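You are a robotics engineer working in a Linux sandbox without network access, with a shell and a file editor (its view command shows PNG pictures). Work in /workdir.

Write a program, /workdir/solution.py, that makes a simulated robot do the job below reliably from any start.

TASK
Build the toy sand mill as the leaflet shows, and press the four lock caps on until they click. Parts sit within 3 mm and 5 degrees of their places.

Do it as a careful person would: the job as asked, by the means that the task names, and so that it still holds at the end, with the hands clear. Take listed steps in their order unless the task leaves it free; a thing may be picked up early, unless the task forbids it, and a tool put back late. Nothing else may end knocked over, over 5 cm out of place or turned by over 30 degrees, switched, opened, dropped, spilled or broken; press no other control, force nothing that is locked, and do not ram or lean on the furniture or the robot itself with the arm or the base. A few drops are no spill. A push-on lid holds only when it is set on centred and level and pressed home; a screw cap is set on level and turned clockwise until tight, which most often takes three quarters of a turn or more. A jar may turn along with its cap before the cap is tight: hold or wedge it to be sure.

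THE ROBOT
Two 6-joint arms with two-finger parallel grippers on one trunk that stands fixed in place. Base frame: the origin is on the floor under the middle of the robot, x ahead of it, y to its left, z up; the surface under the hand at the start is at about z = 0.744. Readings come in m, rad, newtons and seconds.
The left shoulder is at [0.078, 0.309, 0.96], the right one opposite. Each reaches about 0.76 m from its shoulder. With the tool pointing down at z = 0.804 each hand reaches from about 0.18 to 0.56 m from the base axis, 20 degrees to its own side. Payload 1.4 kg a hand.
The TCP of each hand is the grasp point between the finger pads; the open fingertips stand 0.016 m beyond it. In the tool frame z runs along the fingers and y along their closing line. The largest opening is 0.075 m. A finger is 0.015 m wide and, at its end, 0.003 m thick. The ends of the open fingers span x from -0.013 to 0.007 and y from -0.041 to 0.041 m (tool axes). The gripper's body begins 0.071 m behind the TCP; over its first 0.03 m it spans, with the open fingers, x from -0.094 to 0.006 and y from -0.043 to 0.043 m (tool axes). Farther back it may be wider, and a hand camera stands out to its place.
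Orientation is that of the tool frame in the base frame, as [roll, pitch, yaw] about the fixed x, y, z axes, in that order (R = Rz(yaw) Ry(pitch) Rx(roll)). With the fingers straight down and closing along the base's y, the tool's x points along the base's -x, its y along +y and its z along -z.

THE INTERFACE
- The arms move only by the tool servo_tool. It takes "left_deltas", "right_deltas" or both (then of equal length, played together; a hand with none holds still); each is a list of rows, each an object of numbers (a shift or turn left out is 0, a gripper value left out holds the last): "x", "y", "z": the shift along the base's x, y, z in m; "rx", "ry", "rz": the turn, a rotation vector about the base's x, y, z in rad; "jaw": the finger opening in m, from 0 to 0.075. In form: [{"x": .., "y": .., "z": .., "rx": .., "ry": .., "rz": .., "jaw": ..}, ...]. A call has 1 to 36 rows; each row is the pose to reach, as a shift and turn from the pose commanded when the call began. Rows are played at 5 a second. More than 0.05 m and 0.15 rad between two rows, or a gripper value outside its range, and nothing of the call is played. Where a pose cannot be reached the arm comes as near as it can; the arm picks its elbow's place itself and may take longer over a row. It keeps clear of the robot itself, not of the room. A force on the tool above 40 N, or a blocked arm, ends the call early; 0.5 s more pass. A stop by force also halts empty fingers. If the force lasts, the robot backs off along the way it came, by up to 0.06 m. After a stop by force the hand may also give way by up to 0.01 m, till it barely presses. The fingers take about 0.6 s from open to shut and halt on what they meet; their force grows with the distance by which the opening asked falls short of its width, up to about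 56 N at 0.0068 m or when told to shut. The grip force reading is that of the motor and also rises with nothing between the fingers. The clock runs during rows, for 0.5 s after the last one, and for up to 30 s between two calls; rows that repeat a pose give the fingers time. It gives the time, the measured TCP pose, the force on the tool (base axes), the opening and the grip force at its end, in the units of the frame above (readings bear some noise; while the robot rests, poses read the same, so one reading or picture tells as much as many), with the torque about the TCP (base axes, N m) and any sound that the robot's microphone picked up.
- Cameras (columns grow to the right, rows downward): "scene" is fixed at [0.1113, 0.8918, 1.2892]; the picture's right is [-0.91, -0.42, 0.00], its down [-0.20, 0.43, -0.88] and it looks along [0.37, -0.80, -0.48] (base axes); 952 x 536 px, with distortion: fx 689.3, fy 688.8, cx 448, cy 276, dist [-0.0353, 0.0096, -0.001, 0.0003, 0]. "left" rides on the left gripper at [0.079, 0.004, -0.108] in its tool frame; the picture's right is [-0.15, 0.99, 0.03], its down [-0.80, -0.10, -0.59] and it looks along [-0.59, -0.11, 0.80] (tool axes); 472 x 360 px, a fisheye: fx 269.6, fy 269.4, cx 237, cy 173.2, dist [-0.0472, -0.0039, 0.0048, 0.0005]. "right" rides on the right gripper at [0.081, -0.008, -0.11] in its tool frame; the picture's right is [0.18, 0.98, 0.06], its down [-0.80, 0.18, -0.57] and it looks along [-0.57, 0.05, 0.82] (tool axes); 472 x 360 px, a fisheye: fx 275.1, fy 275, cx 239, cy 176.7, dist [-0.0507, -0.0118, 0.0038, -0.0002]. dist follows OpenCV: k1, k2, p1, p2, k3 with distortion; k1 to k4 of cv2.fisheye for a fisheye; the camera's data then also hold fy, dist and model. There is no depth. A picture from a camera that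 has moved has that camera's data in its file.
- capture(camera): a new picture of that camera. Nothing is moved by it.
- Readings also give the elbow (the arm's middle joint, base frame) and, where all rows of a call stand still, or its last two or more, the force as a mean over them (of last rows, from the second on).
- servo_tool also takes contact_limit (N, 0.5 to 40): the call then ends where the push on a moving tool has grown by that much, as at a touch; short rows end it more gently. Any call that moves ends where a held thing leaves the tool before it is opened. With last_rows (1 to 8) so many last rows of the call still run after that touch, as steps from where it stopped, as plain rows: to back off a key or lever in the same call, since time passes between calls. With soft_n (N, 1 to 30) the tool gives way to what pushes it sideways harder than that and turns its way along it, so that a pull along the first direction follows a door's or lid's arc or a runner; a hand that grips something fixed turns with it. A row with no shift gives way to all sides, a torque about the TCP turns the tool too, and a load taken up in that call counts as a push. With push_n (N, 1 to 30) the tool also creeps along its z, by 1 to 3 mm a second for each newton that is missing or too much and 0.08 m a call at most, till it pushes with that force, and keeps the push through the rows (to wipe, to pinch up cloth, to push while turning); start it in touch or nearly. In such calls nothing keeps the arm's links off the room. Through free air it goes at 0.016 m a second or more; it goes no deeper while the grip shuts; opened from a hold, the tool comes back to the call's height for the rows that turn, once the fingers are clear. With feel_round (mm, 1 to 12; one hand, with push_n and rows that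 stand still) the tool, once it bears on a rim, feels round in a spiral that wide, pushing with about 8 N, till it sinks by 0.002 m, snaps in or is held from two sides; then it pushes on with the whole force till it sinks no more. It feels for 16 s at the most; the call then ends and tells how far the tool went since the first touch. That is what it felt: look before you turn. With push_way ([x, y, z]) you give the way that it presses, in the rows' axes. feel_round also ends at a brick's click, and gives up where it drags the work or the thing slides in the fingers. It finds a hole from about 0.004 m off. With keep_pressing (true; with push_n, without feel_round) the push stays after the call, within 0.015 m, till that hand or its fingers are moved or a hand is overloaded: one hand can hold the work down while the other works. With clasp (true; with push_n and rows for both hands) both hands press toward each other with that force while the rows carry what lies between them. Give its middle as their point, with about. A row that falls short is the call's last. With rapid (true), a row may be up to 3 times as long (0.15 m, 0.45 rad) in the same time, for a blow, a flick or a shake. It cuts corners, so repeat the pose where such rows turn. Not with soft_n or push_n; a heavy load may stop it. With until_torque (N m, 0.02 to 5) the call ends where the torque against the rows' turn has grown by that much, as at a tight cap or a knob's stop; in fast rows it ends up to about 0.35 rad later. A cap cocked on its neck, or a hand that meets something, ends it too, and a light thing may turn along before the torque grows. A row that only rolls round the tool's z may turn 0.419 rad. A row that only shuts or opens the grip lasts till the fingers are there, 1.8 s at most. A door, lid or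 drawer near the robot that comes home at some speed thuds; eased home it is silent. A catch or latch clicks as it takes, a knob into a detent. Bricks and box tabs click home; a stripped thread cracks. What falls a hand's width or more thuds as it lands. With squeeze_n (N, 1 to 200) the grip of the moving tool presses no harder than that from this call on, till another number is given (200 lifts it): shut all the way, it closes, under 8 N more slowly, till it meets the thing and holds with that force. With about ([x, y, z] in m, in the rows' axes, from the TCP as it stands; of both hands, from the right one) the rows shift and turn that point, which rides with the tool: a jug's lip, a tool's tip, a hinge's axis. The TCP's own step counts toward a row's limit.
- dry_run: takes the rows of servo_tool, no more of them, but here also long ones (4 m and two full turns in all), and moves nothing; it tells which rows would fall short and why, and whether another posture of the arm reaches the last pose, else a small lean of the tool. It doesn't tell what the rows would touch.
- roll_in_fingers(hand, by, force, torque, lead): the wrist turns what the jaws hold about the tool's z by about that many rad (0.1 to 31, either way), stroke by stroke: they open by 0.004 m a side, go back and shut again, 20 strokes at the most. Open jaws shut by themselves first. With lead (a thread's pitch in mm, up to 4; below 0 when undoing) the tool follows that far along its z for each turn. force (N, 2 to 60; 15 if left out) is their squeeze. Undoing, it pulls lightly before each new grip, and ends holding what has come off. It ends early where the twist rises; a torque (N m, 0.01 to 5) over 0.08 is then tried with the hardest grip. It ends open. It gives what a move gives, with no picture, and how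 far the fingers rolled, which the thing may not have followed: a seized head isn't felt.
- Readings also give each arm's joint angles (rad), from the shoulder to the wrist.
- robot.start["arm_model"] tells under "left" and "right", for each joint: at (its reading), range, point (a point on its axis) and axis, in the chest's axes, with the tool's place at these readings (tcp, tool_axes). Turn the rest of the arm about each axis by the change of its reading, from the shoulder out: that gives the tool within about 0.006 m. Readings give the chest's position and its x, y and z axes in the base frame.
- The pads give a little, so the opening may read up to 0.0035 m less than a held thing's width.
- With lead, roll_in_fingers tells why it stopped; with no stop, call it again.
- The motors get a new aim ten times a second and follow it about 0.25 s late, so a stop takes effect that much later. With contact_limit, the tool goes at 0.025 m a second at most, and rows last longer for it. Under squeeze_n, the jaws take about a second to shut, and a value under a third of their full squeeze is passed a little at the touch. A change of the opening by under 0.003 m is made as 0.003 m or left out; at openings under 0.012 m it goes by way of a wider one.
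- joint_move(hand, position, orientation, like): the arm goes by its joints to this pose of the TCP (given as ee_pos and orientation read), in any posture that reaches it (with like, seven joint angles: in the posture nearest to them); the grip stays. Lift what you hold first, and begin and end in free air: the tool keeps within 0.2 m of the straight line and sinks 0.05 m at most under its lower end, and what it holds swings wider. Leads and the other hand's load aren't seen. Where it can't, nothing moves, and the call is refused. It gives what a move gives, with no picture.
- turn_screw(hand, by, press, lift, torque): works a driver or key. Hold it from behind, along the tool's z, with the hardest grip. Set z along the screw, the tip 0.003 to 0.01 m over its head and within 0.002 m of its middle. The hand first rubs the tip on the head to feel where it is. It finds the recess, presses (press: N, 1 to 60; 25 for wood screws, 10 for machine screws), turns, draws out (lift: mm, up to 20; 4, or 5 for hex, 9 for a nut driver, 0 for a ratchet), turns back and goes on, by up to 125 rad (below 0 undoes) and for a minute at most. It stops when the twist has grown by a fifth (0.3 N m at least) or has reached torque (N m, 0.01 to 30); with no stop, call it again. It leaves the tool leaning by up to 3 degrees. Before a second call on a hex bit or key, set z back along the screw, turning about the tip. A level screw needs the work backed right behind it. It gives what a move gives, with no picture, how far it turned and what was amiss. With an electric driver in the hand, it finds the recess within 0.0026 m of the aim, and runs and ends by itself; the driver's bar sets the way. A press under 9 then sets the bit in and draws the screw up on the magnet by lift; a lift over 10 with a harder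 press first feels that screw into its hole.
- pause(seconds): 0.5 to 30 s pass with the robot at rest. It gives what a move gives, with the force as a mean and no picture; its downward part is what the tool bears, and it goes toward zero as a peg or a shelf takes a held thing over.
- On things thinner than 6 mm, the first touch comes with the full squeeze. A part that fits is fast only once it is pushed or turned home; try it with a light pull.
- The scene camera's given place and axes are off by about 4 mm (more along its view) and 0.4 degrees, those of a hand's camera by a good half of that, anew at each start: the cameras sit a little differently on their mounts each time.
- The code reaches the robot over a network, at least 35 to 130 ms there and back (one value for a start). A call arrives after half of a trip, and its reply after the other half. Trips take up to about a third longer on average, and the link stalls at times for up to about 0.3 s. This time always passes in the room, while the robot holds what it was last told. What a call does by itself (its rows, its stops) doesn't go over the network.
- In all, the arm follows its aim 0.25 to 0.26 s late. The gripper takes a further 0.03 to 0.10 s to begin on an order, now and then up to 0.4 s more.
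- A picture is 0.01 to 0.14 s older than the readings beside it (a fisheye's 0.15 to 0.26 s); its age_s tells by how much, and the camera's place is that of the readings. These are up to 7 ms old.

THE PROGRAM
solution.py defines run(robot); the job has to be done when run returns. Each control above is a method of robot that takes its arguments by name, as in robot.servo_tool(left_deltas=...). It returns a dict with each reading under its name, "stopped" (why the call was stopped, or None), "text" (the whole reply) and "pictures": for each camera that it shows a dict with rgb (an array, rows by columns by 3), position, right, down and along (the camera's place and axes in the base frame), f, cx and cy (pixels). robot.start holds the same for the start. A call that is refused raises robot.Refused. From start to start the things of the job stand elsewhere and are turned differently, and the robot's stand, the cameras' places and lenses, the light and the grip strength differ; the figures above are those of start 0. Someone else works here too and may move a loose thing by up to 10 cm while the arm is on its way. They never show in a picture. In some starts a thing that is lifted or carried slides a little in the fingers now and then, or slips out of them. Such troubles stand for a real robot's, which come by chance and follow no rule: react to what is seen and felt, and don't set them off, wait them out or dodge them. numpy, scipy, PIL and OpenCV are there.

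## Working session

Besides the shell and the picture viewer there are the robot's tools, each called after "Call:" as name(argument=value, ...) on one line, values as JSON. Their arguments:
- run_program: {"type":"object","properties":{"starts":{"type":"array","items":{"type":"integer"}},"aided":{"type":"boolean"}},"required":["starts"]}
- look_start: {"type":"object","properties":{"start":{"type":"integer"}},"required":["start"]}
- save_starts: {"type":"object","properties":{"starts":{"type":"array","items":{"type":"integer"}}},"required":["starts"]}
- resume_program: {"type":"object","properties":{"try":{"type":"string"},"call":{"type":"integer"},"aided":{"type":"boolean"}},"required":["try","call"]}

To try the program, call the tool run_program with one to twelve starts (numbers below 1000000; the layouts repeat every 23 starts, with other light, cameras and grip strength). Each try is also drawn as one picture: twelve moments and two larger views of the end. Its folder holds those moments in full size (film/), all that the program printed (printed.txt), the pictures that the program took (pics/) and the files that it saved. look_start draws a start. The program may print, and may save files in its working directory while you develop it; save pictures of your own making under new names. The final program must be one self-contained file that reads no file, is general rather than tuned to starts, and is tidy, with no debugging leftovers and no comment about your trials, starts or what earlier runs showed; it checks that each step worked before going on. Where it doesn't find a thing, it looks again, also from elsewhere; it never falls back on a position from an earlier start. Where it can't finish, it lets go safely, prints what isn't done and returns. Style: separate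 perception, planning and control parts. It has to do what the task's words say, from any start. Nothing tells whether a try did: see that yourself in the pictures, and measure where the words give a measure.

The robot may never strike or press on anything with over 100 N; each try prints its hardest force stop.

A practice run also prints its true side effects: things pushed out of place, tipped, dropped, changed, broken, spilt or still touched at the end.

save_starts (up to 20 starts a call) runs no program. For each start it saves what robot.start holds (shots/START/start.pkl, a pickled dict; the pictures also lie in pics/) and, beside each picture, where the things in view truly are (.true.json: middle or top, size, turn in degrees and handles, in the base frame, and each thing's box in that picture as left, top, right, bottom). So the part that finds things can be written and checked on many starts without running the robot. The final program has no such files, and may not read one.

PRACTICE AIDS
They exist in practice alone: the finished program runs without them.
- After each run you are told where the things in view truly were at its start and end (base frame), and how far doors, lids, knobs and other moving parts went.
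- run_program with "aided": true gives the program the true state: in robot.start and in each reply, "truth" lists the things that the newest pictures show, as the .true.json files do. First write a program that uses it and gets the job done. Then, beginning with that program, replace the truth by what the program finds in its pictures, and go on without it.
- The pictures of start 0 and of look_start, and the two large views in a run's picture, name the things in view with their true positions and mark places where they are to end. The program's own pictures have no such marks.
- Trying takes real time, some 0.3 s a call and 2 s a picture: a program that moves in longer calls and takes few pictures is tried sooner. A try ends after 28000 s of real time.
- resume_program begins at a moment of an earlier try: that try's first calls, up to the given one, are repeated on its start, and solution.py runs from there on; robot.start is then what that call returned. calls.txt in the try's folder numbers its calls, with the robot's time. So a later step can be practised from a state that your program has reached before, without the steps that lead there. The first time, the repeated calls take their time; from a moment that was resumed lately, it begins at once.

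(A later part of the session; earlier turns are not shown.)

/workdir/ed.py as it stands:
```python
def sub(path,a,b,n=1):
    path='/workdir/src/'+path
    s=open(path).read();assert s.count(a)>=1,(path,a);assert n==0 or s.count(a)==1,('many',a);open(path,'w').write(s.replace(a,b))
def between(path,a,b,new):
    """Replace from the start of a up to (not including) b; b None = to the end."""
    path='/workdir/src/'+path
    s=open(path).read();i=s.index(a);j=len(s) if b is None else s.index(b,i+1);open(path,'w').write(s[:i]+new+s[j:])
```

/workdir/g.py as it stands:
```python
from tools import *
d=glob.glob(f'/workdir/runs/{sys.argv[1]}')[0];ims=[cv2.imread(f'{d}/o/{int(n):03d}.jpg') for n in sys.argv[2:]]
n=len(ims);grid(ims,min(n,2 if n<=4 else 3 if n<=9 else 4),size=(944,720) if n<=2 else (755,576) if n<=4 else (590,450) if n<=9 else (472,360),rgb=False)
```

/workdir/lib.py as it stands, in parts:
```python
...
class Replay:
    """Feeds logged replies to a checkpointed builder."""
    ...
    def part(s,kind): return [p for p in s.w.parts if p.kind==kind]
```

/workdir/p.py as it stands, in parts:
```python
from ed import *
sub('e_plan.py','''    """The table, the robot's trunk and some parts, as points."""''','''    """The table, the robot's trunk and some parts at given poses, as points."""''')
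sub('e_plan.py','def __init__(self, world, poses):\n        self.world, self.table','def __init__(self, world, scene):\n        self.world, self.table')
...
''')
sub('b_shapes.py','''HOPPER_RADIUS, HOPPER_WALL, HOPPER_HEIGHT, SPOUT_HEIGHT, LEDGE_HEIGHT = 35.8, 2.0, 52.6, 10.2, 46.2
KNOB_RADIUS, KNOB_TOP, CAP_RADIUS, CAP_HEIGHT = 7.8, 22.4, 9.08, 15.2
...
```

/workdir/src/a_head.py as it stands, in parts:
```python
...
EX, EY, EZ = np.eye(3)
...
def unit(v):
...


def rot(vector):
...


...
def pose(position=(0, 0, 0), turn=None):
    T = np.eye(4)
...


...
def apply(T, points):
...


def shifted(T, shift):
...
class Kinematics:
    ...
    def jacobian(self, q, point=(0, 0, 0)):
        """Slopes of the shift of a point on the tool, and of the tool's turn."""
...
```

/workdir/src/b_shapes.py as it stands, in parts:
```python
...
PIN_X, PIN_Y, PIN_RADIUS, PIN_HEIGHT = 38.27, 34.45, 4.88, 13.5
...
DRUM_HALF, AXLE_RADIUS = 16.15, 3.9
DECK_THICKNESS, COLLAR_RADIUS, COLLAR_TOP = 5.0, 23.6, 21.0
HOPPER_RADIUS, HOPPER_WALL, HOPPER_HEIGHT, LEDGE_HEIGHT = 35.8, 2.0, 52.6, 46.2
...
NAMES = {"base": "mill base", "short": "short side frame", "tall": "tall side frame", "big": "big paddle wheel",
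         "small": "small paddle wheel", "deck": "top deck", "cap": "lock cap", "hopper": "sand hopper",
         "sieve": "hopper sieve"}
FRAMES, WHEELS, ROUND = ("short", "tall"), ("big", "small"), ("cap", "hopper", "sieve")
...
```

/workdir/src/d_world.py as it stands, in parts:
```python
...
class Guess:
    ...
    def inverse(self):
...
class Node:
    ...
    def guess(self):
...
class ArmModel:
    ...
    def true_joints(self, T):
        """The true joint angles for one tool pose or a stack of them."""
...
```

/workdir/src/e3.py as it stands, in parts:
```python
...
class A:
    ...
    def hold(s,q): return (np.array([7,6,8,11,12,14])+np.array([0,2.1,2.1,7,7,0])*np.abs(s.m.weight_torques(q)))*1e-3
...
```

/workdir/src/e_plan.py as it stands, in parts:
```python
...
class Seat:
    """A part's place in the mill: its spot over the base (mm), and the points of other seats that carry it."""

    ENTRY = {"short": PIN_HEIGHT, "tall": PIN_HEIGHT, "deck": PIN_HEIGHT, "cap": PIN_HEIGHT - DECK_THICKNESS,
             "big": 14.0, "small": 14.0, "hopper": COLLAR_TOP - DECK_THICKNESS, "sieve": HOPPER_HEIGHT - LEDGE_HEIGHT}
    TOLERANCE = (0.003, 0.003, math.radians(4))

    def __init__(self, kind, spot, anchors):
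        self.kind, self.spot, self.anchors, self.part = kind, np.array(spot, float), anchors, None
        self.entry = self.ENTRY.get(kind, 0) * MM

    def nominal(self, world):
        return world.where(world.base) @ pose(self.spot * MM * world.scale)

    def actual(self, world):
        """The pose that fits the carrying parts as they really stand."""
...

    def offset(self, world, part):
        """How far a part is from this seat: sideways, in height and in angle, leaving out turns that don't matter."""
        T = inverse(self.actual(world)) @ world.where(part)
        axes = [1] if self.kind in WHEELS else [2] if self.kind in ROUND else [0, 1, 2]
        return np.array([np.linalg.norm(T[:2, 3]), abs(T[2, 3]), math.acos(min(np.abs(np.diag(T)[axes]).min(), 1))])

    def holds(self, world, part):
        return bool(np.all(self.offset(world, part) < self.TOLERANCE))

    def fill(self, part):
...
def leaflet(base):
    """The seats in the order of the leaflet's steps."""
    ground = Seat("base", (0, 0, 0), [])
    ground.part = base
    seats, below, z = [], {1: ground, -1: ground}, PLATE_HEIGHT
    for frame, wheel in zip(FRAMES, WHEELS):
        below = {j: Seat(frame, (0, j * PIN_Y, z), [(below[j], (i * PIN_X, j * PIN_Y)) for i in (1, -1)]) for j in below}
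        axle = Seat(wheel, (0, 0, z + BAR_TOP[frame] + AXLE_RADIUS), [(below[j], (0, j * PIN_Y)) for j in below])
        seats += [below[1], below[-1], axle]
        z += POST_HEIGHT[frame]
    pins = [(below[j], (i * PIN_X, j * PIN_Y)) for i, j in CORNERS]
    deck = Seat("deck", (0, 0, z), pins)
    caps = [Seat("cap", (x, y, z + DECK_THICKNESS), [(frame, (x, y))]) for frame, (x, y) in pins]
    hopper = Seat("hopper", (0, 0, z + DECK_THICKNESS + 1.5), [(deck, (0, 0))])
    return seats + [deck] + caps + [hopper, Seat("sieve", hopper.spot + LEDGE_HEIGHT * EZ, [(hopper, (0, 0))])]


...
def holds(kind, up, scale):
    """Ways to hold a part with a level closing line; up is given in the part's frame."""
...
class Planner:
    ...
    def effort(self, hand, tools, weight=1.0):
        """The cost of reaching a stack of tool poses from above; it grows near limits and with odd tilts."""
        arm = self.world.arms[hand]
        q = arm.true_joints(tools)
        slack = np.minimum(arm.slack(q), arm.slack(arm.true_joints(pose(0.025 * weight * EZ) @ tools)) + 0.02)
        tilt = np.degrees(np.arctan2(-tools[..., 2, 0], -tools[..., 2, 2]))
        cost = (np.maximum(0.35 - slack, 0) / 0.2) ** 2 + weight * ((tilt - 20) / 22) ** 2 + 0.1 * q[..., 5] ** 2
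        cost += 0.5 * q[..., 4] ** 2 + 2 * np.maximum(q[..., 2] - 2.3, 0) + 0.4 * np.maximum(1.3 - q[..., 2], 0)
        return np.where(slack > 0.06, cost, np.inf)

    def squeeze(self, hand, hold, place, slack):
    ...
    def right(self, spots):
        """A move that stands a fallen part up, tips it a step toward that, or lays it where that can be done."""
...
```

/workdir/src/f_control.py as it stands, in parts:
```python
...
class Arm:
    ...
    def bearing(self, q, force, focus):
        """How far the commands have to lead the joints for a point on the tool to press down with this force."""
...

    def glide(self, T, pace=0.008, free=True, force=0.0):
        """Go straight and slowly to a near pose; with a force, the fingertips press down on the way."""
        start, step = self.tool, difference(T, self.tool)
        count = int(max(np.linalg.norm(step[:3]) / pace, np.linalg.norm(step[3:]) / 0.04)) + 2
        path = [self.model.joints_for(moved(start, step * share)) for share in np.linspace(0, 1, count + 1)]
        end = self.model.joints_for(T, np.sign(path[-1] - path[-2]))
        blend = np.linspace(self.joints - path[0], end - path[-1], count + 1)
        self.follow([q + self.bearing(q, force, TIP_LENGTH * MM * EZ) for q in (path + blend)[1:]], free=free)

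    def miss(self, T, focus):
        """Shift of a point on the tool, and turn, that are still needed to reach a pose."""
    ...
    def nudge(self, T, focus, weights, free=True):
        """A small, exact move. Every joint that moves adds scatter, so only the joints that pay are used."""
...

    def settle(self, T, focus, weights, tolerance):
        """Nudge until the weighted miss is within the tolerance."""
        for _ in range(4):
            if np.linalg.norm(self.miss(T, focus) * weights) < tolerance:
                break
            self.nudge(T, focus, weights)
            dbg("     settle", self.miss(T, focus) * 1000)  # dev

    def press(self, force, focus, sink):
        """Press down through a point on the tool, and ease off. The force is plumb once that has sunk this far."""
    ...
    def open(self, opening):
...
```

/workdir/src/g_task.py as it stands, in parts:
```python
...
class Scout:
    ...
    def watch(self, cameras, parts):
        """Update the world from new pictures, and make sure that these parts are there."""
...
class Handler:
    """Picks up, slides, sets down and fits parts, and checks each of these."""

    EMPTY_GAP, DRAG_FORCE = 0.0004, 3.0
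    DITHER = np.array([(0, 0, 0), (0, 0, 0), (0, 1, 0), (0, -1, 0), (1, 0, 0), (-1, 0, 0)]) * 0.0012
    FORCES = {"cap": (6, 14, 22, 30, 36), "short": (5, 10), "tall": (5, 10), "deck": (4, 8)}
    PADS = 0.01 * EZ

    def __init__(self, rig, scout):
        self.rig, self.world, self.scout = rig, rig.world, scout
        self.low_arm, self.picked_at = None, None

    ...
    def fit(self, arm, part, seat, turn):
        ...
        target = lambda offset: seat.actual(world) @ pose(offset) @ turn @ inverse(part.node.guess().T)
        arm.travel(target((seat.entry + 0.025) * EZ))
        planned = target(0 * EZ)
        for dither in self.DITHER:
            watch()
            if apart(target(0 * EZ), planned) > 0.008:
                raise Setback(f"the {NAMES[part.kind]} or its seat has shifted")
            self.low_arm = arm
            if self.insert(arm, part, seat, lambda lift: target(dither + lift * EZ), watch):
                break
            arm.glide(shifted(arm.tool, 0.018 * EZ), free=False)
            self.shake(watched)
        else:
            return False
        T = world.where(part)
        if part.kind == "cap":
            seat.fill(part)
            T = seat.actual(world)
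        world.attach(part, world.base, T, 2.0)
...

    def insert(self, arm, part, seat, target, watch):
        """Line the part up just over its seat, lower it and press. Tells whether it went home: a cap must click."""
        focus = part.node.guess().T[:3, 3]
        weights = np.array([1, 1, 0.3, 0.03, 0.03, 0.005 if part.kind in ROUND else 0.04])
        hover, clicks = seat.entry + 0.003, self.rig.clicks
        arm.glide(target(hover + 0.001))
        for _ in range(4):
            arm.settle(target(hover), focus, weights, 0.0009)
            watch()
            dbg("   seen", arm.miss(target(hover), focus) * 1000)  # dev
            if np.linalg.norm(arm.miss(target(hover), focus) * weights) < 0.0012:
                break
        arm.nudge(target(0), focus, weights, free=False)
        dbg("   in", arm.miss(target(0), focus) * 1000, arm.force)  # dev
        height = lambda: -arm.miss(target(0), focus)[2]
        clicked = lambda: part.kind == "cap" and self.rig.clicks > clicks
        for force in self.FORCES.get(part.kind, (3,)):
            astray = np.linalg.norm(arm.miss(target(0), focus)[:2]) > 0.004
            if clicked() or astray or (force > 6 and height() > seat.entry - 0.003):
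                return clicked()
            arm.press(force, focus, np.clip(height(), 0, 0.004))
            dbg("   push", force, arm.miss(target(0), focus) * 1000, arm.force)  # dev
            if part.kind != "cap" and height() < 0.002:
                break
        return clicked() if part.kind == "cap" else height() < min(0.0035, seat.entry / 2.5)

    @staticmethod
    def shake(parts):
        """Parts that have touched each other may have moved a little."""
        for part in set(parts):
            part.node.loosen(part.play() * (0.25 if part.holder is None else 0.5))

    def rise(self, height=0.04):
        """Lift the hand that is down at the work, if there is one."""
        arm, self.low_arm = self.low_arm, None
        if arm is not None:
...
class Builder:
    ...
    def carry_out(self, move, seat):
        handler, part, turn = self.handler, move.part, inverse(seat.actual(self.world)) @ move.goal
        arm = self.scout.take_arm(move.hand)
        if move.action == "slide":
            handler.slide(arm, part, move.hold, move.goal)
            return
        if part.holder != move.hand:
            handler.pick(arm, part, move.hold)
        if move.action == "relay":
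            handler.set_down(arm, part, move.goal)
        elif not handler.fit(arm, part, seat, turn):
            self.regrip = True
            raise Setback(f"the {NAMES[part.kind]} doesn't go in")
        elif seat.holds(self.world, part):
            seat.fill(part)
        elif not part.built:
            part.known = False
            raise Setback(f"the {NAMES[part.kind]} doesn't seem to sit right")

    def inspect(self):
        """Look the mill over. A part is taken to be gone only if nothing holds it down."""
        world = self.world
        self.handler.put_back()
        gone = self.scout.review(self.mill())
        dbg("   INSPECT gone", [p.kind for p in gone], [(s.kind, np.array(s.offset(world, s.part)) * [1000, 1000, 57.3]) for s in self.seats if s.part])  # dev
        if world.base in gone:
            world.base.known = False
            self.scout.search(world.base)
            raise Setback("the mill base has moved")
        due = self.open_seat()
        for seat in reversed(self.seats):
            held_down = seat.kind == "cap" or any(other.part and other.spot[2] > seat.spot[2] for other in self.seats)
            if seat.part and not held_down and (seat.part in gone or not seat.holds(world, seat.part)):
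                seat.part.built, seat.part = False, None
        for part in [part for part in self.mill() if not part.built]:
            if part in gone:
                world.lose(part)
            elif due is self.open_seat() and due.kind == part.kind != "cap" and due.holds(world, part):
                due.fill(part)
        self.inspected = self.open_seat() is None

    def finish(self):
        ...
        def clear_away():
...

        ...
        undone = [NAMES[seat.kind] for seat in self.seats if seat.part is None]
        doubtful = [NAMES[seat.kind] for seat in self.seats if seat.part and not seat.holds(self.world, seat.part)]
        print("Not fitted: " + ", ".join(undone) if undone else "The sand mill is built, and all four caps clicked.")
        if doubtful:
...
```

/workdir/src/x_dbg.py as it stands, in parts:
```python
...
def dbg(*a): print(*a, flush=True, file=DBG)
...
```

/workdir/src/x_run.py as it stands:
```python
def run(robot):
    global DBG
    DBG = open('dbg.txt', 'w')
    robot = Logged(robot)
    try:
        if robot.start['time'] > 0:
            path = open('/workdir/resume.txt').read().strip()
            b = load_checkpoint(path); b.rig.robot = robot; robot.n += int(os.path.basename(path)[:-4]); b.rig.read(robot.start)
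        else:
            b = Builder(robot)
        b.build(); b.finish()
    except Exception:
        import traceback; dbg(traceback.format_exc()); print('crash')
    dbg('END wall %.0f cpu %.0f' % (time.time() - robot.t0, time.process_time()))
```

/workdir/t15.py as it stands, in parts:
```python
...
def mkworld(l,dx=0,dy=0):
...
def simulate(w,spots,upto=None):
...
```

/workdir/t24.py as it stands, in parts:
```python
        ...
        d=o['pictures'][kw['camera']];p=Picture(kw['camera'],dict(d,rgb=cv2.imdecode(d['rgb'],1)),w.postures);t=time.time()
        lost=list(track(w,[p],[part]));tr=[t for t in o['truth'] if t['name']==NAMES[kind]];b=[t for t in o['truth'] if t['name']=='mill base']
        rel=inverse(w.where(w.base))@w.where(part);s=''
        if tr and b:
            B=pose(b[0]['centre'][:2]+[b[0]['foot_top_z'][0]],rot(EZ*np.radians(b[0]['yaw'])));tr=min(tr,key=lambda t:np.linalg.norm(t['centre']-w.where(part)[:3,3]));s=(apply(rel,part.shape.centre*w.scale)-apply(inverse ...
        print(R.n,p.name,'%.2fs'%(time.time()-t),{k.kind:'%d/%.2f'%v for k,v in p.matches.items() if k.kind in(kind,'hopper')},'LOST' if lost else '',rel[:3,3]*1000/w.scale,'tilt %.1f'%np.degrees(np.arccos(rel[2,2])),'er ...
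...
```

View /workdir/v/a.jpg

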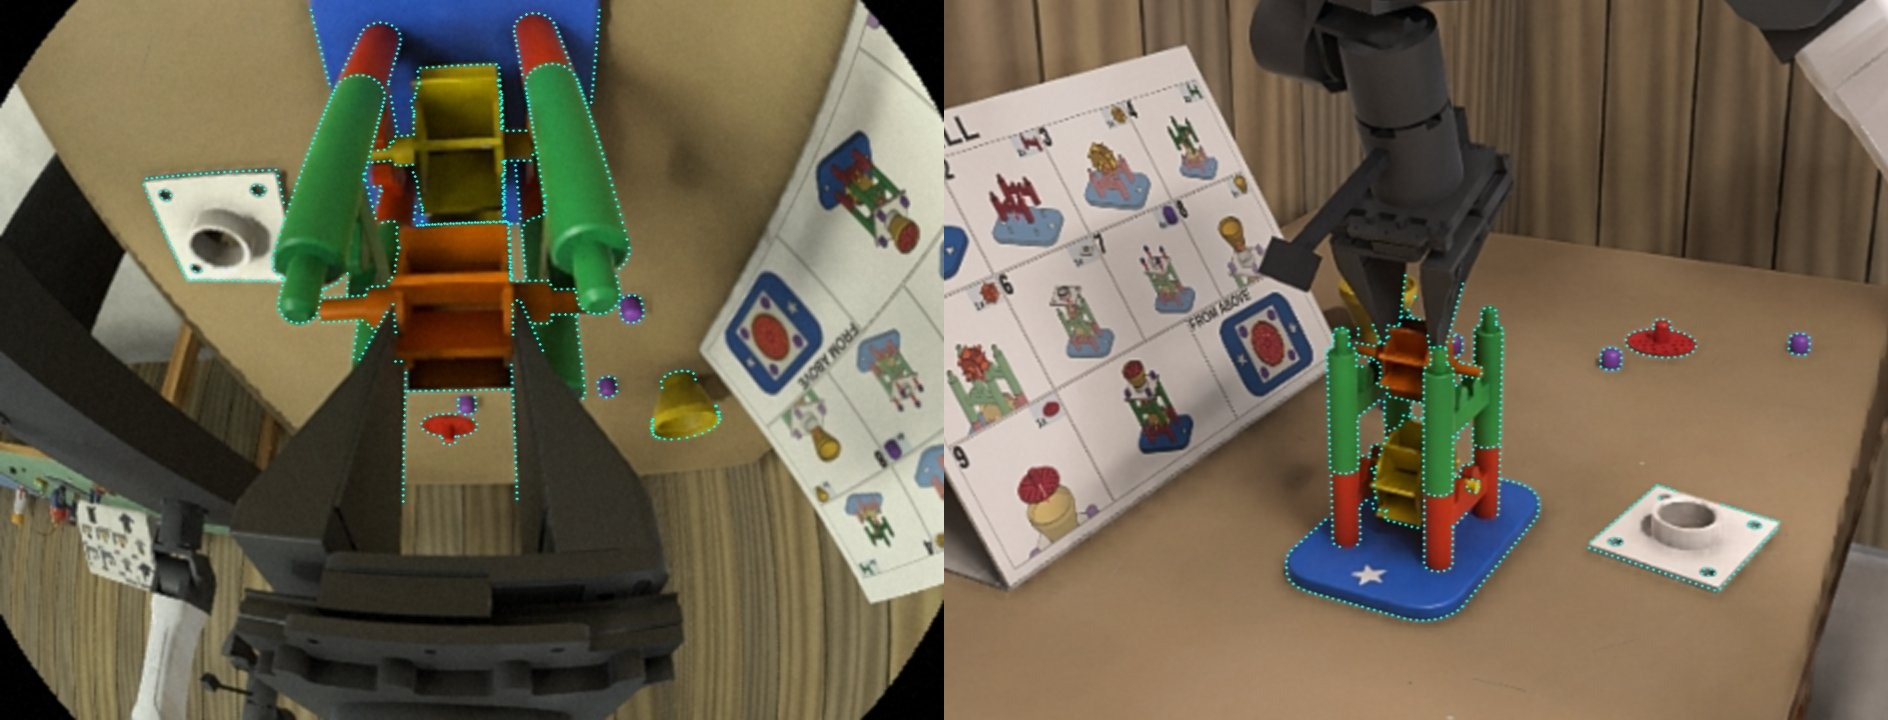

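```bash
cd /workdir && python3 t24.py 010_start19 188 250 small | sed 's/array//g; s/  */ /g' | grep left | cut -c1-150; python3 - <<'E'
import sys; sys.path.insert(0,'/workdir')
from lib import *
R=Replay('010_start19',188)
np.set_printoptions(precision=1,suppress=True)
for n in range(200,250):
    name,kw,o=R.L[n]
    if 'truth' not in o: continue
    b=[t for t in o['truth'] if t['name']=='mill base']
    if not b: continue
    B=pose(b[0]['centre'][:2]+[b[0]['foot_top_z'][0]],rot(EZ*np.radians(b[0]['yaw'])))
    if name!='capture': print(n,name,[(t['name'][:4],apply(inverse(B),t['centre'])*1000,t['yaw'],t['tilt']) for t in o['truth'] if t['name'][:4] in('tall','smal')].__repr__().replace('array','').replace('  ',' '))
E
```

```text
190 left 0.12s {'hopper': '3/1.00', 'small': '159/0.93'} [235.1 -27.9 25.3] tilt 0.2 err (([455.9, -53.1, -0.6]), 0)
192 left 0.08s {'small': '162/0.99'} [235.2 -27.8 25.4] tilt 0.0 err (([455.9, -53.1, -0.4]), 0)
198 left 0.10s {'small': '162/0.97'} [236.3 -26.1 55.1] tilt 1.6 err (([456.8, -49.4, 0.3]), 0)
201 left 0.10s {'hopper': '34/1.00', 'small': '158/0.97'} [ -1.6 1.3 162.2] tilt 0.4 err (([-4.5, 1. , -1.1]), 1)
206 left 0.10s {'hopper': '35/0.96', 'small': '141/0.96'} [ 1.1 -1.2 134.4] tilt 0.9 err (([ 1.2, -3.2, -0. ]), 1)
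209 left 0.09s {'hopper': '35/0.96', 'small': '143/0.96'} [ 1.1 -1.1 134.3] tilt 0.8 err (([ 1.1, -2. , -0.1]), 1)
213 left 0.10s {'hopper': '35/1.00', 'small': '147/0.96'} [ -0.2 -0.6 134.6] tilt 0.6 err (([-2.1, -1.7, -0.9]), 2)
218 left 0.10s {'hopper': '35/0.97', 'small': '153/0.93'} [ 1.1 -2.3 136.8] tilt 0.5 err (([ 1.1, -3.2, -0.8]), 1)
222 left 0.10s {'hopper': '35/1.00', 'small': '151/0.94'} [ 0.5 0.5 136.6] tilt 0.2 err (([-0.6, 1.4, -0.9]), 1)
227 left 0.09s {'hopper': '35/1.00', 'small': '160/0.96'} [ 2.3 0. 142.1] tilt 1.4 err (([ 3.1, 2.1, -0.7]), 2)
232 left 0.10s {'hopper': '35/1.00', 'small': '145/0.97'} [ -0. 1.6 134.1] tilt 0.8 err (([-2.2, 4.4, -0.4]), 2)
237 left 0.10s {'hopper': '35/1.00', 'small': '166/0.98'} [ 0.1 2.9 142.8] tilt 1.0 err (([-0.1, 5.8, -1.1]), 2)
244 left 0.10s {'hopper': '35/0.97', 'small': '157/0.96'} [ -0.4 -1.6 137.2] tilt 0.4 err (([-1.3, -2.6, -0.4]), 2)
249 left 0.12s {'hopper': '35/1.00', 'small': '169/0.98'} [ -1.2 -6.5 143.8] tilt 0.3 err (([ -2.9, -10.4, -0.1]), 2)
200 servo_tool [('tall', ([ 0.2, -32.1, 112. ]), 86.0, 0), ('tall', ([ -0.4, 34.1, 112. ]), -94.0, 0), ('smal', ([ 3. ,  0.2, 158. ]), 86.0, 1)]
203 servo_tool [('tall', ([ 0.2, -32.1, 112. ]), 86.0, 0), ('tall', ([ -0.4, 34.1, 112. ]), -94.0, 0), ('smal', ([ 0.9,  1.1, 130. ]), 86.0, 1)]
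204 servo_tool [('tall', ([ 0.2, -32.1, 112. ]), 86.0, 0), ('tall', ([ -0.4, 34.1, 112. ]), -94.0, 0), ('smal', ([ -0.9, -1.1, 131. ]), 86.0, 1)]
205 servo_tool [('tall', ([ 0.2, -32.1, 112. ]), 86.0, 0), ('tall', ([ -0.4, 34.1, 112. ]), -94.0, 0), ('smal', ([ -0.1,  2. , 130. ]), 86.0, 1)]
208 servo_tool [('tall', ([ 0.2, -32.1, 112. ]), 86.0, 0), ('tall', ([ -0.4, 34.1, 112. ]), -94.0, 0), ('smal', ([ -0.1,  1. , 130. ]), 87.0, 1)]
211 servo_tool [('tall', ([ 0.2, -32.1, 112. ]), 86.0, 0), ('tall', ([ -0.4, 34.1, 112. ]), -94.0, 0), ('smal', ([ -0.1,  1. , 130. ]), 87.0, 1)]
212 servo_tool [('tall', ([ 0.2, -32.1, 112. ]), 86.0, 0), ('tall', ([ -0.4, 34.1, 112. ]), -94.0, 0), ('smal', ([ 1.9,  1.1, 131. ]), 87.0, 2)]
215 servo_tool [('tall', ([ 0.2, -32.1, 112. ]), 86.0, 0), ('tall', ([ 1.6, 34.2, 113. ]), -94.0, 0), ('smal', ([ 1.7,  4.1, 124. ]), 86.0, 2)]
216 servo_tool [('tall', ([ 0.3, -33.1, 112. ]), 86.0, 0), ('tall', ([ 0.6, 34.1, 112. ]), -94.0, 1), ('smal', ([ 1.7,  4.1, 124. ]), 86.0, 2)]
217 servo_tool [('tall', ([ 0.3, -33.1, 112. ]), 86.0, 0), ('tall', ([ 0.7, 33.1, 112. ]), -94.0, 0), ('smal', ([ -0.1,  1. , 133. ]), 86.0, 1)]
220 servo_tool [('tall', ([ 0.3, -33.1, 112. ]), 86.0, 0), ('tall', ([ 0.7, 33.1, 112. ]), -94.0, 0), ('smal', ([ 1. ,  0.1, 133. ]), 85.0, 2)]
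221 servo_tool [('tall', ([ 0.3, -33.1, 112. ]), 86.0, 0), ('tall', ([ 0.7, 33.1, 112. ]), -94.0, 0), ('smal', ([ 1.1, -0.9, 133. ]), 85.0, 1)]
224 servo_tool [('tall', ([ 1.4, -34. , 112. ]), 86.0, 0), ('tall', ([ 0.7, 33.1, 112. ]), -94.0, 0), ('smal', ([ 0.1, -1. , 121. ]), 85.0, 2)]
225 servo_tool [('tall', ([ 1.4, -34. , 112. ]), 86.0, 0), ('tall', ([ 0.7, 33.1, 112. ]), -94.0, 0), ('smal', ([ 0.1, -1. , 121. ]), 85.0, 2)]
226 servo_tool [('tall', ([ 1.4, -34. , 112. ]), 86.0, 0), ('tall', ([ 0.7, 33.1, 112. ]), -94.0, 0), ('smal', ([ -0.9, -2.1, 138. ]), 85.0, 2)]
229 servo_tool [('tall', ([ 1.4, -34. , 112. ]), 86.0, 0), ('tall', ([ 0.7, 33.1, 112. ]), -94.0, 0), ('smal', ([ -0.9, -2.1, 132. ]), 86.0, 2)]
230 servo_tool [('tall', ([ 1.4, -34. , 112. ]), 86.0, 0), ('tall', ([ 0.7, 33.1, 112. ]), -94.0, 0), ('smal', ([ 0.1, -2. , 130. ]), 86.0, 2)]
231 servo_tool [('tall', ([ 1.4, -34. , 112. ]), 86.0, 0), ('tall', ([ 0.7, 33.1, 112. ]), -94.0, 0), ('smal', ([ 2.2, -2.9, 130. ]), 85.0, 2)]
234 servo_tool [('tall', ([ 1.4, -34. , 112. ]), 86.0, 0), ('tall', ([ 0.7, 33.1, 112. ]), -94.0, 0), ('smal', ([ 1.2, -2.9, 124. ]), 85.0, 2)]
235 servo_tool [('tall', ([ 0.3, -33.1, 112. ]), 86.0, 0), ('tall', ([ -0.4, 34.1, 112. ]), -94.0, 0), ('smal', ([ 0.1, -2. , 124. ]), 85.0, 2)]
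236 servo_tool [('tall', ([ 0.3, -33.1, 112. ]), 86.0, 0), ('tall', ([ -0.4, 34.1, 112. ]), -94.0, 0), ('smal', ([ 0.2, -3. , 139. ]), 85.0, 2)]
239 servo_tool [('tall', ([ 0.3, -33.1, 112. ]), 86.0, 0), ('tall', ([ -0.4, 34.1, 112. ]), -94.0, 0), ('smal', ([ -1.1,  0.9, 129. ]), 86.0, 2)]
240 servo_tool [('tall', ([ 0.3, -33.1, 112. ]), 86.0, 0), ('tall', ([ -0.4, 34.1, 112. ]), -94.0, 0), ('smal', ([ -0.1,  1. , 129. ]), 85.0, 2)]
241 servo_tool [('tall', ([ 0.3, -33.1, 112. ]), 86.0, 0), ('tall', ([ -0.4, 34.1, 112. ]), -94.0, 0), ('smal', ([ -0.1,  2. , 134. ]), 85.0, 2)]
242 servo_tool [('tall', ([ 0.3, -33.1, 112. ]), 86.0, 0), ('tall', ([ -0.4, 34.1, 112. ]), -94.0, 0), ('smal', ([ -0.1,  2. , 134. ]), 85.0, 2)]
243 servo_tool [('tall', ([ 0.3, -33.1, 112. ]), 86.0, 0), ('tall', ([ -0.4, 34.1, 112. ]), -94.0, 0), ('smal', ([ 0.9,  1.1, 133. ]), 85.0, 2)]
246 servo_tool [('tall', ([ 0.4, -34.1, 112. ]), 86.0, 0), ('tall', ([ 0.6, 34.1, 113. ]), -94.0, 1), ('smal', ([ 1.8,  3.1, 122. ]), 86.0, 2)]
247 servo_tool [('tall', ([ 0.4, -34.1, 112. ]), 86.0, 0), ('tall', ([ 0.5, 36.1, 113. ]), -94.0, 2), ('smal', ([ 1.7,  4.1, 122. ]), 86.0, 2)]
248 servo_tool [('tall', ([ 0.4, -34.1, 112. ]), 86.0, 0), ('tall', ([ -0.3, 33.1, 112. ]), -94.0, 0), ('smal', ([ 1.7,  4.1, 139. ]), 85.0, 2)]
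```

```bash
cd /workdir && cat > t28.py <<'E'
import glob,re,sys,collections
import numpy as np
K=collections.defaultdict(list)
for d in sorted(sum((glob.glob(f'runs/{a}*') for a in sys.argv[1:]),[])):
    for l in open(d+'/dbg.txt'):
        n=[float(x) for x in re.findall(r'-?\d+\.?\d*(?:e-?\d+)?',l)]
        if l.startswith('MOVE'): k=l.split()[1];first=True
        elif l.startswith('   seen'): s=n[:3]
        elif l.startswith('   in [') and first: K[k].append(s+n[:3]);first=False
for k,a in K.items():
    a=np.array(a);ok=a[:,5]>-4
    print(k,len(a),ok.sum(),'change mean',(a[ok,3:5]-a[ok,:2]).mean(0).round(2),'in mean',a[ok,3:].mean(0).round(2),'sd',a[ok,3:].std(0).round(2),'seen sd',a[:,:3].std(0).round(2))
print(np.array(K['hopper']))
E
python3 t28.py 009 010
```

```text
short 29 23 change mean [ 0.17 -0.29] in mean [ 0.35 -0.37 -0.61] sd [0.66 0.49 1.08] seen sd [0.47 0.48 0.98]
big 14 12 change mean [ 0.34 -0.06] in mean [ 0.19 -0.08 -0.22] sd [0.71 0.47 0.93] seen sd [0.39 0.46 1.03]
tall 29 20 change mean [-0.01 -0.19] in mean [-0.12 -0.26 -0.58] sd [0.64 0.55 1.09] seen sd [0.5  0.45 1.14]
small 16 15 change mean [ 0.22 -0.09] in mean [ 0.01  0.03 -1.46] sd [0.73 0.52 0.99] seen sd [0.69 0.62 1.83]
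deck 15 12 change mean [-0.09 -0.15] in mean [-0.02 -0.08 -0.91] sd [0.6  0.64 1.66] seen sd [0.5  0.39 0.81]
cap 48 22 change mean [ 0.35 -0.19] in mean [ 0.17 -0.2  -1.2 ] sd [0.74 0.5  0.55] seen sd [0.54 0.42 1.11]
hopper 28 25 change mean [ 0.53 -0.51] in mean [ 0.37 -0.46 -0.79] sd [0.65 0.54 1.48] seen sd [0.47 0.49 0.97]
sieve 10 8 change mean [0.64 0.12] in mean [ 0.26  0.01 -1.29] sd [0.48 0.29 1.07] seen sd [0.79 0.49 2.61]
[[-0.3 -0.3  0.8  1.5 -0.5  1.6]
 [-0.1  0.7 -0.2  1.5 -0.8 -0.2]
 [ 0.2  0.9  0.8  0.3  0.4 -5.4]
 [-0.6  0.6 -0.4  0.5 -0.5  1. ]
 [-0.1 -0.2 -0.9  0.7 -1.4 -0.9]
 [-0.7  0.5 -0.6  0.5 -0.5 -3. ]
 [ 0.3 -0.8 -0.3  2.1 -1.3  1.1]
 [ 0.3  0.7 -0.7  0.6 -0.6 -2.6]
 [-0.9 -0.6 -0.3 -1.4 -0.1 -7.9]
 [-0.3  0.3 -0.1  0.4 -0.6 -2.4]
 [-0.1 -0.3  0.6  0.2 -0.6  0.5]
 [-0.3  0.1  2.6  0.2 -1.1 -0. ]
 [ 0.2  0.3 -1.   0.1  0.2 -2.2]
 [ 0.8  0.2  1.   0.1 -0.7  1.6]
 [-0.5  0.6 -1.  -0.2 -0.6 -3.7]
 [-0.4 -0.   0.1 -0.3 -0.3 -2.2]
 [-0.9 -0.2  1.2  0.1 -0.7  1.6]
 [-0.3  0.1 -0.4  0.5 -0.9 -0.5]
 [ 0.3  0.7  1.2 -0.1  0.3 -0.9]
 [-0.1  0.1  0.7  0.4 -1.4 -0.5]
 [ 0.  -0.1 -1.2  0.6  0.5 -1.6]
 [ 0.  -0.6 -1.  -0.   0.1 -0.7]
 [ 0.9 -0.1 -2.  -0.9  0.7 -5.1]
 [-0.3  0.7  0.8  0.2  0.4 -0.4]
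 [ 0.3 -0.9  0.4  0.5  0.4 -0.4]
 [ 0.4 -0.5 -1.5 -1.3 -0.3 -2.1]
 [-1.  -0.4  0.2  0.7 -0.  -2.3]
 [-0.6 -0.   0.1 -0.2 -0.5 -0.6]]
```

```bash
cd /workdir && cat > t29.py <<'E'
from t15 import *
import t15
def desc(m,T):
    w=W[0];e=lambda t:w.arms[m.hand].true_joints(t)[2]
    tl=lambda t:round(np.degrees(np.arctan2(-t[2,0],-t[2,2])));a=tl(T@m.hold.T)
    S.append((m.action=='fit',e(T@m.hold.T),e(m.goal@m.hold.seated),a))
    ee=min(S[-1][1:3])
    return '%s%s%d%s%s'%(m.part.kind[:2],m.hand[0].upper(),a,{'fit':'','relay':'>','slide':'~'}[m.action],'(%.1f,%.1f)'%S[-1][1:3] if ee<0.85 else '')
t15.desc=desc;S=[]
for l in range(23):
    w,spots=mkworld(l,0);W=[w];out=simulate(w,spots)
    if sys.argv[1:]: print(l,' '.join(o for o in out if '(' in o or '~' in o or 'NONE' in o),flush=True)
S=np.array(S);f=S[:,0]>0
print('moves',len(S),'fit elbows',np.histogram(S[f,2],[0,.5,.6,.7,.8,.9,1,4])[0],'pick',np.histogram(S[:,1],[0,.5,.6,.7,.8,.9,1,4])[0],'fit tilts',np.histogram(S[f,3],[-50,25,35,42,48,53,58,90])[0])
E
time python3 t29.py 1
```

```text
0 shL20(0.8,1.6) biR38(0.8,1.2) deR30(1.4,0.8) caR30(1.4,0.8)
1 shL20(0.8,1.4) biR45>(0.7,1.8) taL20(1.8,0.6) hoR50(0.8,1.7)
2 shL30(0.8,1.1) deL50(0.8,1.6) caL30(0.7,1.3)
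3 smR30(2.0,0.7)
4 deL38(0.7,1.7) caL50(0.7,1.7)
5 biR20>(2.5,0.7) smL30(2.2,0.8) deL20(1.9,0.8) caR45(1.6,0.8) siL30(0.6,1.1)
6 deL30(0.7,1.8)
7 shL20(0.6,2.0) biL10(0.7,1.7) taL20(0.8,1.8) siL20(0.8,1.6)
8 biR50>(0.8,2.2) biR20(1.3,0.8) siR38(0.7,1.2)
9 biL20(0.7,1.2) taL20(0.7,0.8) smL20(0.7,1.0) deR30(1.0,0.8) caL30(0.7,0.9) caR30(2.4,0.8)
10 shL30(0.8,1.3) taL20(0.8,1.0) taL20(0.7,0.8) smR30(1.9,0.7) hoR30(2.3,0.8)
11 shR38(0.8,1.9) shR68>(0.6,2.2) shR20(0.7,1.1) biR60>(0.7,2.1)
12 shL20(0.7,2.2) biR20(0.6,1.3) smL20(0.7,1.7)
13 shL20(0.6,1.7) biL20(0.7,1.7) taL20(0.5,1.6)
14 shL20(1.3,0.8) shL30(0.7,1.9) taL30(0.8,1.6) deL45(0.8,1.8)
15 shL45(0.5,1.9) taL45>(0.8,2.2) caR38(0.8,0.9) caL45(0.8,1.6) hoR45(0.8,1.4)
16 baR20~ deR0~(0.8,1.3) biR20(1.7,0.6) deR50>(0.7,1.4) deR30(0.8,0.8) caR20(1.8,0.8) caR38(2.3,0.7)
17 caR0~(0.7,1.3) shL30(0.6,1.7) biR20(1.4,0.8) taL20(0.8,1.4) deR50(0.8,1.4) caR45(0.6,1.2) hoR30(0.9,0.8)
18 taL20(2.3,0.7) taL45>(0.8,2.0) smR38>(0.8,2.2) deR38(1.8,0.8) caR30(1.9,0.8) caR30(0.9,0.8) caL38(0.6,1.5)
19 taL20(0.7,1.5) caL45(0.7,1.8) hoR38(1.1,0.8)
20 taL38(0.8,1.9) caR20(2.3,0.8) caR38(0.8,1.8)
21 deL30(0.7,1.7)
22 hoL20(0.7,1.8)
moves 326 fit elbows [  0   0   3   9  24  30 233] pick [  1   5  15  25  20  19 241] fit tilts [163  91  30  11   4   0   0]
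real	4m54.250s
user	4m52.440s
sys	0m0.154s
```

```bash
cd /workdir && python3 - <<'E'
from ed import *
sub('e_plan.py','''        """The cost of reaching a stack of tool poses from above; it grows near limits and with odd tilts."""''','''        """The cost of reaching a stack of tool poses from above. It grows near limits, with odd tilts, and as the
        arm stretches, which makes fine moves unsure."""''')
sub('e_plan.py','''0.4 * np.maximum(1.3 - q[..., 2], 0)
''','''0.4 * np.maximum(1.3 - q[..., 2], 0)
        cost += (0.2 + weight) * (np.maximum(1.05 - q[..., 2], 0) / 0.3) ** 2
''')
sub('e_plan.py','''    TOLERANCE = (0.003, 0.003, math.radians(4))
''','''    # Sideways, in height and in angle. Wheels and the sieve are seen less well, and sit either home or far off.
    TOLERANCES = collections.defaultdict(lambda: (0.003, 0.003, 0.07), big=(0.0045, 0.004, 0.07),
                                         small=(0.0045, 0.004, 0.07), sieve=(0.004, 0.0028, 0.1))
''')
sub('e_plan.py','< self.TOLERANCE))','< self.TOLERANCES[self.kind]))')
sub('e_plan.py','''    deck = Seat("deck", (0, 0, z), pins)''','''    deck = Seat("deck", (0, 0, z - DECK_SINK), pins)''')
sub('e_plan.py','''z + DECK_THICKNESS + 1.5), [(deck, (0, 0))])''','''z + DECK_THICKNESS + 1.2), [(deck, (0, 0))])''')
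sub('e_plan.py','''    ENTRY = {"short": PIN_HEIGHT, "tall": PIN_HEIGHT, "deck": PIN_HEIGHT, "cap": PIN_HEIGHT - DECK_THICKNESS,
             "big": 14.0, "small": 14.0, "hopper": COLLAR_TOP - DECK_THICKNESS, "sieve": HOPPER_HEIGHT - LEDGE_HEIGHT}''','''    ENTRY = {"short": PIN_HEIGHT, "tall": PIN_HEIGHT, "big": 14.0, "small": 14.0, "deck": PIN_HEIGHT + DECK_SINK,
             "cap": PIN_HEIGHT - DECK_THICKNESS, "hopper": COLLAR_TOP - DECK_THICKNESS,
             "sieve": HOPPER_HEIGHT - LEDGE_HEIGHT}''')
sub('b_shapes.py','DECK_THICKNESS, COLLAR_RADIUS, COLLAR_TOP = 5.0, 23.6, 21.0','DECK_THICKNESS, DECK_SINK, COLLAR_RADIUS, COLLAR_TOP = 5.0, 1.3, 23.6, 21.0')
sub('e_plan.py','''    def offset(self, world, part):''','''    def centring(self, world):
        """The shift that takes a part with play in this seat half way back to the mill's middle."""
        return (inverse(self.actual(world)) @ self.nominal(world))[:3, 3] * [0.5, 0.5, 0]

    def offset(self, world, part):''')

between('g_task.py','    EMPTY_GAP, DRAG_FORCE','    PADS =','''    EMPTY_GAP, DRAG_FORCE, LEE = 0.0004, 5.0, 0.0006
    DITHER = np.array([(0, 0, 0), (0, 0, 0), (0, 1, 0), (0, -1, 0), (1, 0, 0), (-1, 0, 0)]) * 0.0012
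    FORCES = {"cap": (6, 14, 22, 30, 36), "short": (5, 10), "tall": (5, 10), "deck": (4, 8), "big": (3,), "small": (3,)}
''')
sub('g_task.py','''            if self.insert(arm, part, seat, lambda lift: target(dither + lift * EZ), watch):
                break
''','''            aim = dither + self.lee(arm, part) @ seat.actual(world)[:3, :3]
            arm.glide(target(aim + (seat.entry + 0.004) * EZ))
            self.line_up(arm, part, lambda: target(aim + (seat.entry + 0.003) * EZ), watch)
            if (self.push_in(arm, part, seat, target(aim)) if part.kind in self.FORCES else
                    self.ease_in(arm, part, seat, lambda: target(seat.centring(world) + 0.001 * EZ), watch)):
                break
''')
between('g_task.py','    def insert(self','    @staticmethod\n    def shake','''    def lee(self, arm, part):
        """A part that lands on a pin is pushed the way that the arm yields, so it's aimed a little to the other side."""
        pinned = part.kind in FRAMES + ("deck", "cap")
        return -self.LEE * pinned * unit(arm.yielding(part.node.guess().T[:3, 3]) * [1, 1, 0])

    @staticmethod
    def gauge(part, height):
        """The held part's place on the tool, and how much its misses along and about each axis matter."""
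        return part.node.guess().T[:3, 3], np.array([1, 1, height, 0.03, 0.03, 0.005 if part.kind in ROUND else 0.04])

    def line_up(self, arm, part, target, watch, free=True):
        """Correct the held part's pose until the cameras agree that it's right."""
        focus, weights = self.gauge(part, 0.3 if free else 0.5)
        for _ in range(4):
            arm.settle(target(), focus, weights, 0.0009, free)
            watch()
            dbg("   seen", arm.miss(target(), focus) * 1000)  # dev
            if np.linalg.norm(arm.miss(target(), focus) * weights) < 0.0012:
                break

    def push_in(self, arm, part, seat, home):
        """Lower the part and press. Tells whether it went home: a cap must click."""
        (focus, weights), clicks = self.gauge(part, 0.3), self.rig.clicks
        arm.nudge(home, focus, weights, free=False)
        dbg("   in", arm.miss(home, focus) * 1000, arm.force)  # dev
        height = lambda: -arm.miss(home, focus)[2]
        clicked = lambda: part.kind == "cap" and self.rig.clicks > clicks
        for force in self.FORCES[part.kind]:
            astray = np.linalg.norm(arm.miss(home, focus)[:2]) > 0.004
            if clicked() or astray or (force > 6 and height() > seat.entry - 0.003):
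                return clicked()
            arm.press(force, focus, np.clip(height(), 0, 0.004))
            dbg("   push", force, arm.miss(home, focus) * 1000, arm.force)  # dev
            if part.kind != "cap" and height() < 0.002:
                break
        return clicked() if part.kind == "cap" else height() < 0.0035

    def ease_in(self, arm, part, seat, target, watch):
        """Lower a part that has play in its seat, and centre it just before it bears. Tells whether it is down."""
        focus, weights = self.gauge(part, 0.3)
        arm.nudge(shifted(arm.tool, arm.miss(target(), focus)[:3] * EZ), focus, weights, free=False)
        dbg("   in", arm.miss(target(), focus) * 1000, arm.force)  # dev
        if -arm.miss(target(), focus)[2] < seat.entry / 2:
            self.line_up(arm, part, target, watch, free=False)
        return -arm.miss(target(), focus)[2] < 0.002

''')
sub('f_control.py','''    def settle(self, T, focus, weights, tolerance):''','''    def settle(self, T, focus, weights, tolerance, free=True):''')
sub('f_control.py','''            self.nudge(T, focus, weights)
''','''            self.nudge(T, focus, weights, free)
''')
sub('f_control.py','''    def glide(self''','''    def yielding(self, focus):
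        """How far a point on the tool gives way for each newton that pushes it up."""
        return -self.kin.jacobian(self.joints, focus)[:3] @ self.bearing(self.joints, 1.0, focus)

    def glide(self''')
sub('g_task.py','''        elif seat.holds(self.world, part):
            seat.fill(part)''','''        elif self.accepts(seat, part):
            seat.fill(part)''')
sub('g_task.py','''and due.holds(world, part):''','''and self.accepts(due, part):''')
sub('g_task.py','''    def inspect(self):''','''    def accepts(self, seat, part):
        """Whether a part sits right. The hopper has play and carries the sieve, so it gets some tries to be central."""
        central = seat.kind != "hopper" or self.setbacks[seat] > 2 or seat.offset(self.world, part)[0] < 0.002
        return central and seat.holds(self.world, part)

    def inspect(self):''')
sub('g_task.py','''        doubtful = [NAMES[seat.kind] for seat in self.seats if seat.part and not seat.holds(self.world, seat.part)]''','''        doubtful = [NAMES[seat.kind] for seat in self.seats
                    if seat.part and seat.kind != "cap" and not seat.holds(self.world, seat.part)]''')
E
./mk.sh src/x_dbg.py src/x_run.py; cat lib.py | head -30; (timeout 560 python3 t29.py 1 > /tmp/t29.txt 2>&1; cat /tmp/t29.txt)
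```

```text
import os
os.environ['OMP_NUM_THREADS']=os.environ['OPENBLAS_NUM_THREADS']='1'
from tools import *
import time
for f in sorted(glob.glob('/workdir/src/[a-h]_*.py')):
    if 'dev' not in f: exec(compile(open(f).read(),f,'exec'))
KIND={v:k for k,v in NAMES.items()}
LAY=pickle.load(open('/workdir/layouts.pkl','rb'));LAY[11]=LAY[34]
def truth_parts(things):
    things=[t for t in things if t['name'] in KIND]
    z=np.mean([t['centre'][2]-t['size'][2]/2 for t in things]);s=[t['size'][0] for t in things if t['name']=='mill base'][0]/0.182
    return [(KIND[t['name']],pose(t['centre'][:2]+[t['centre'][2] if 'wheel' in t['name'] else z],rot(EZ*np.radians(t['yaw'])))) for t in things],z,s
def compare(w,lay):
    parts,z,s=truth_parts(LAY[lay%23]);A=[];B=[];Y=[]
    for p in w.known():
        T=w.where(p);t=min((t for k,t in parts if k==p.kind),key=lambda t:np.linalg.norm(t[:3,3]-T[:3,3]))
        A.append(complex(*T[:2,3]));B.append(complex(*t[:2,3]));Y.append(0 if p.kind in ROUND else np.degrees(wrap(heading(T)-heading(t),np.pi)))
    A,B=np.array(A),np.array(B);c=np.polyfit(A,B,1);e=np.abs(np.polyval(c,A)-B)*1000
    return 'missing %s dz %.1f ds %.4f gauge %.1fmm %.4f worst %.1f mm (%s) yaw %.1f'%([p.kind for p in w.parts if not p.known],(w.table_height-z)*1000,w.scale-s,np.abs((A-B).mean())*1000,abs(c[0]),e.max(),w.known()[e.argmax()].kind,np.abs(Y).max())
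def overlay(w,pic,k=2):
    now=w.postures;w.postures=pic.postures;cam,th=w.view(pic);w.postures=now
    B=[(kd,inverse(pic.camera)@cam@T if kd in KIT else T,s) for kd,T,s in w.bodies(th)]
    return draw(pic,B,k)
def draw(pic,B,k=2):
    ol=Outline(pic,B,range(len(B)));im=cv2.resize(pic.rgb,None,fx=k,fy=k,interpolation=cv2.INTER_CUBIC)
    for p in ol.pixel: cv2.circle(im,tuple(((p+.5)*k*16-8).astype(int).tolist()),14,(0,255,255),-1,cv2.LINE_AA,4)
    return im
class Replay:
    """Feeds logged replies to a checkpointed builder."""
    def __init__(s,run,call):
0 shL20(0.8,1.6) biR38(0.8,1.2)
1 biR50>(0.8,1.9) hoR50(0.8,1.7)
2 shL30(0.8,1.1)
3 
4 deL38(0.8,1.6)
5 smL30(2.2,0.8)
6 
7 shL20(0.6,1.9) taL20(0.8,1.8)
8 biR50>(0.8,1.5)
9 taL20(0.7,0.8) smL20(0.7,1.0)
10 shL30(0.8,1.3) taL20(0.8,1.0) taL20(0.7,0.8) hoR30(2.3,0.8)
11 shR68>(0.6,2.2) biR60>(0.7,2.1)
12 shL20(0.7,2.2)
13 shL20(0.6,1.7)
14 deL45(0.8,1.8)
15 caL45(0.8,1.6) hoR45(0.8,1.4)
16 baR30~ deR0~(0.8,1.3) deR50>(0.7,1.4)
17 caR0~ biR20(1.4,0.8) deR50(0.8,1.4) caR50(0.8,1.4)
18 smR38>(0.8,2.2)
19 taL20(0.7,1.5)
20 caR38(0.8,1.8)
21 
22 
moves 334 fit elbows [  0   0   0   1   7  24 267] pick [  0   2   6   8  19  20 279] fit tilts [152  93  39  11   4   0   0]
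```

```bash
cd /workdir && python3 - <<'E'
from ed import *
sub('g_task.py','''            if (self.push_in(arm, part, seat, target(aim)) if part.kind in self.FORCES else
                    self.ease_in(arm, part, seat, lambda: target(seat.centring(world) + 0.001 * EZ), watch)):
                break
''','''            if (self.push_in(arm, part, seat, target(aim)) if part.kind in self.FORCES else
                    self.ease_in(arm, part, seat, target, aim, watch)):
                break
''')
between('g_task.py','    def ease_in(self','    @staticmethod\n    def shake','''    def ease_in(self, arm, part, seat, target, aim, watch):
        """Lower a part that has play in its seat, and centre it just before it bears. Tells whether it is down."""
        focus, weights = self.gauge(part, 0.3)
        height = lambda: -arm.miss(target(aim), focus)[2]
        arm.nudge(target(aim + 0.001 * EZ), focus, weights, free=False)
        dbg("   in", arm.miss(target(aim), focus) * 1000, arm.force)  # dev
        if height() < 0.7 * seat.entry:
            self.line_up(arm, part, lambda: target(seat.centring(self.world) + 0.001 * EZ), watch, free=False)
        return height() < 0.003

''')
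E
grep -B6 -A3 -E "SETBACK the sand hopper" runs/010_start17/dbg.txt | cut -c1-170| head -30; for s in 1 16; do grep -B5 -A1 ABSENT runs/010_start$s/dbg.txt | cut -c1-150; grep examined runs/010_start$s/dbg.txt; done
```

```text
   in hand [ 0.3 -0.1 -0.2  2.2 -2.9 -4.6] gap 13.4
      pic 154 right sieve 85/0.89 base 5/1.00 hopper 61/0.76
      pic 155 scene sieve 0/0.00 base 63/0.98 hopper 32/0.80
      regain hopper
      pic 156 right sieve 85/0.84 base 10/1.00 hopper 24/0.69
      pic 157 scene sieve 0/0.00 base 63/0.98 hopper 17/0.00
SETBACK the sand hopper isn't where it was
      pic 158 left base 95/0.99 tall 4/1.00 tall 105/0.96 short 73/0.90 short 0/0.00 hopper 61/0.84 big 17/0.95 small 17/0.29 deck 73/0.99 cap 4/1.00 cap 26/1.00 cap 20/1
      pic 159 scene base 55/0.98 tall 42/0.95 tall 18/0.83 short 18/1.00 short 35/0.89 hopper 0/0.00 big 37/0.80 small 21/0.52 deck 14/1.00 cap 6/1.00 cap 0/0.00 cap 0/0.
      pic 160 right base 92/0.96 tall 115/0.93 tall 19/0.89 short 14/0.97 short 81/0.88 hopper 47/0.84 big 17/0.72 small 14/0.83 deck 52/0.82 cap 22/0.95 cap 5/0.60 cap 2
   TRUTH [ 0.4 33.8 46.5] z [12.1 80.9] yaw -1.0 tilt 0 base [0.482, -0.018, 0.75] 172.0
MOVE short left tilt 30 width 9 fit cost 1.1 [581.6 136.3 741.6] -> [488.2  13.4 752.8] call 56 wall 132 cpu 15
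      regain short
      pic 26 left short 111/0.96
      pic 27 left short 134/0.89
   ABSENT tall
   seen [-1.4 -1.4  2.  -6.1  6.5 -2.4]
   examined tall [459.6 196.5 741.1] True [459.5 196.6 741.2] 1.0
   examined sieve [480.8 -22.1 741.1] False [480.8 -22.1 741.2] 1.0
   examined sieve [480.8 -22.1 741.1] False [480.8 -22.1 741.1] 1.0
     settle [ 0.7 -1.4  0.6  0.  -1.2 -2.6]
     settle [ 0.7 -0.9  0.6  1.7 -0.4  5.9]
   gap 45.5 of 45.8
      pic 130 right deck 74/0.98
      pic 131 scene deck 46/0.92
   ABSENT cap
   in hand [ 0.6 -0.2  1.1  4.7  5.9 -0.1] gap 45.5
   examined cap [ 634.8 -196.8  735.7] True [ 634.5 -197.1  735.8] 1.0
```

```bash
cd /workdir && python3 g.py 010_start17 154 155 156 157
```

```text
(no output)
```

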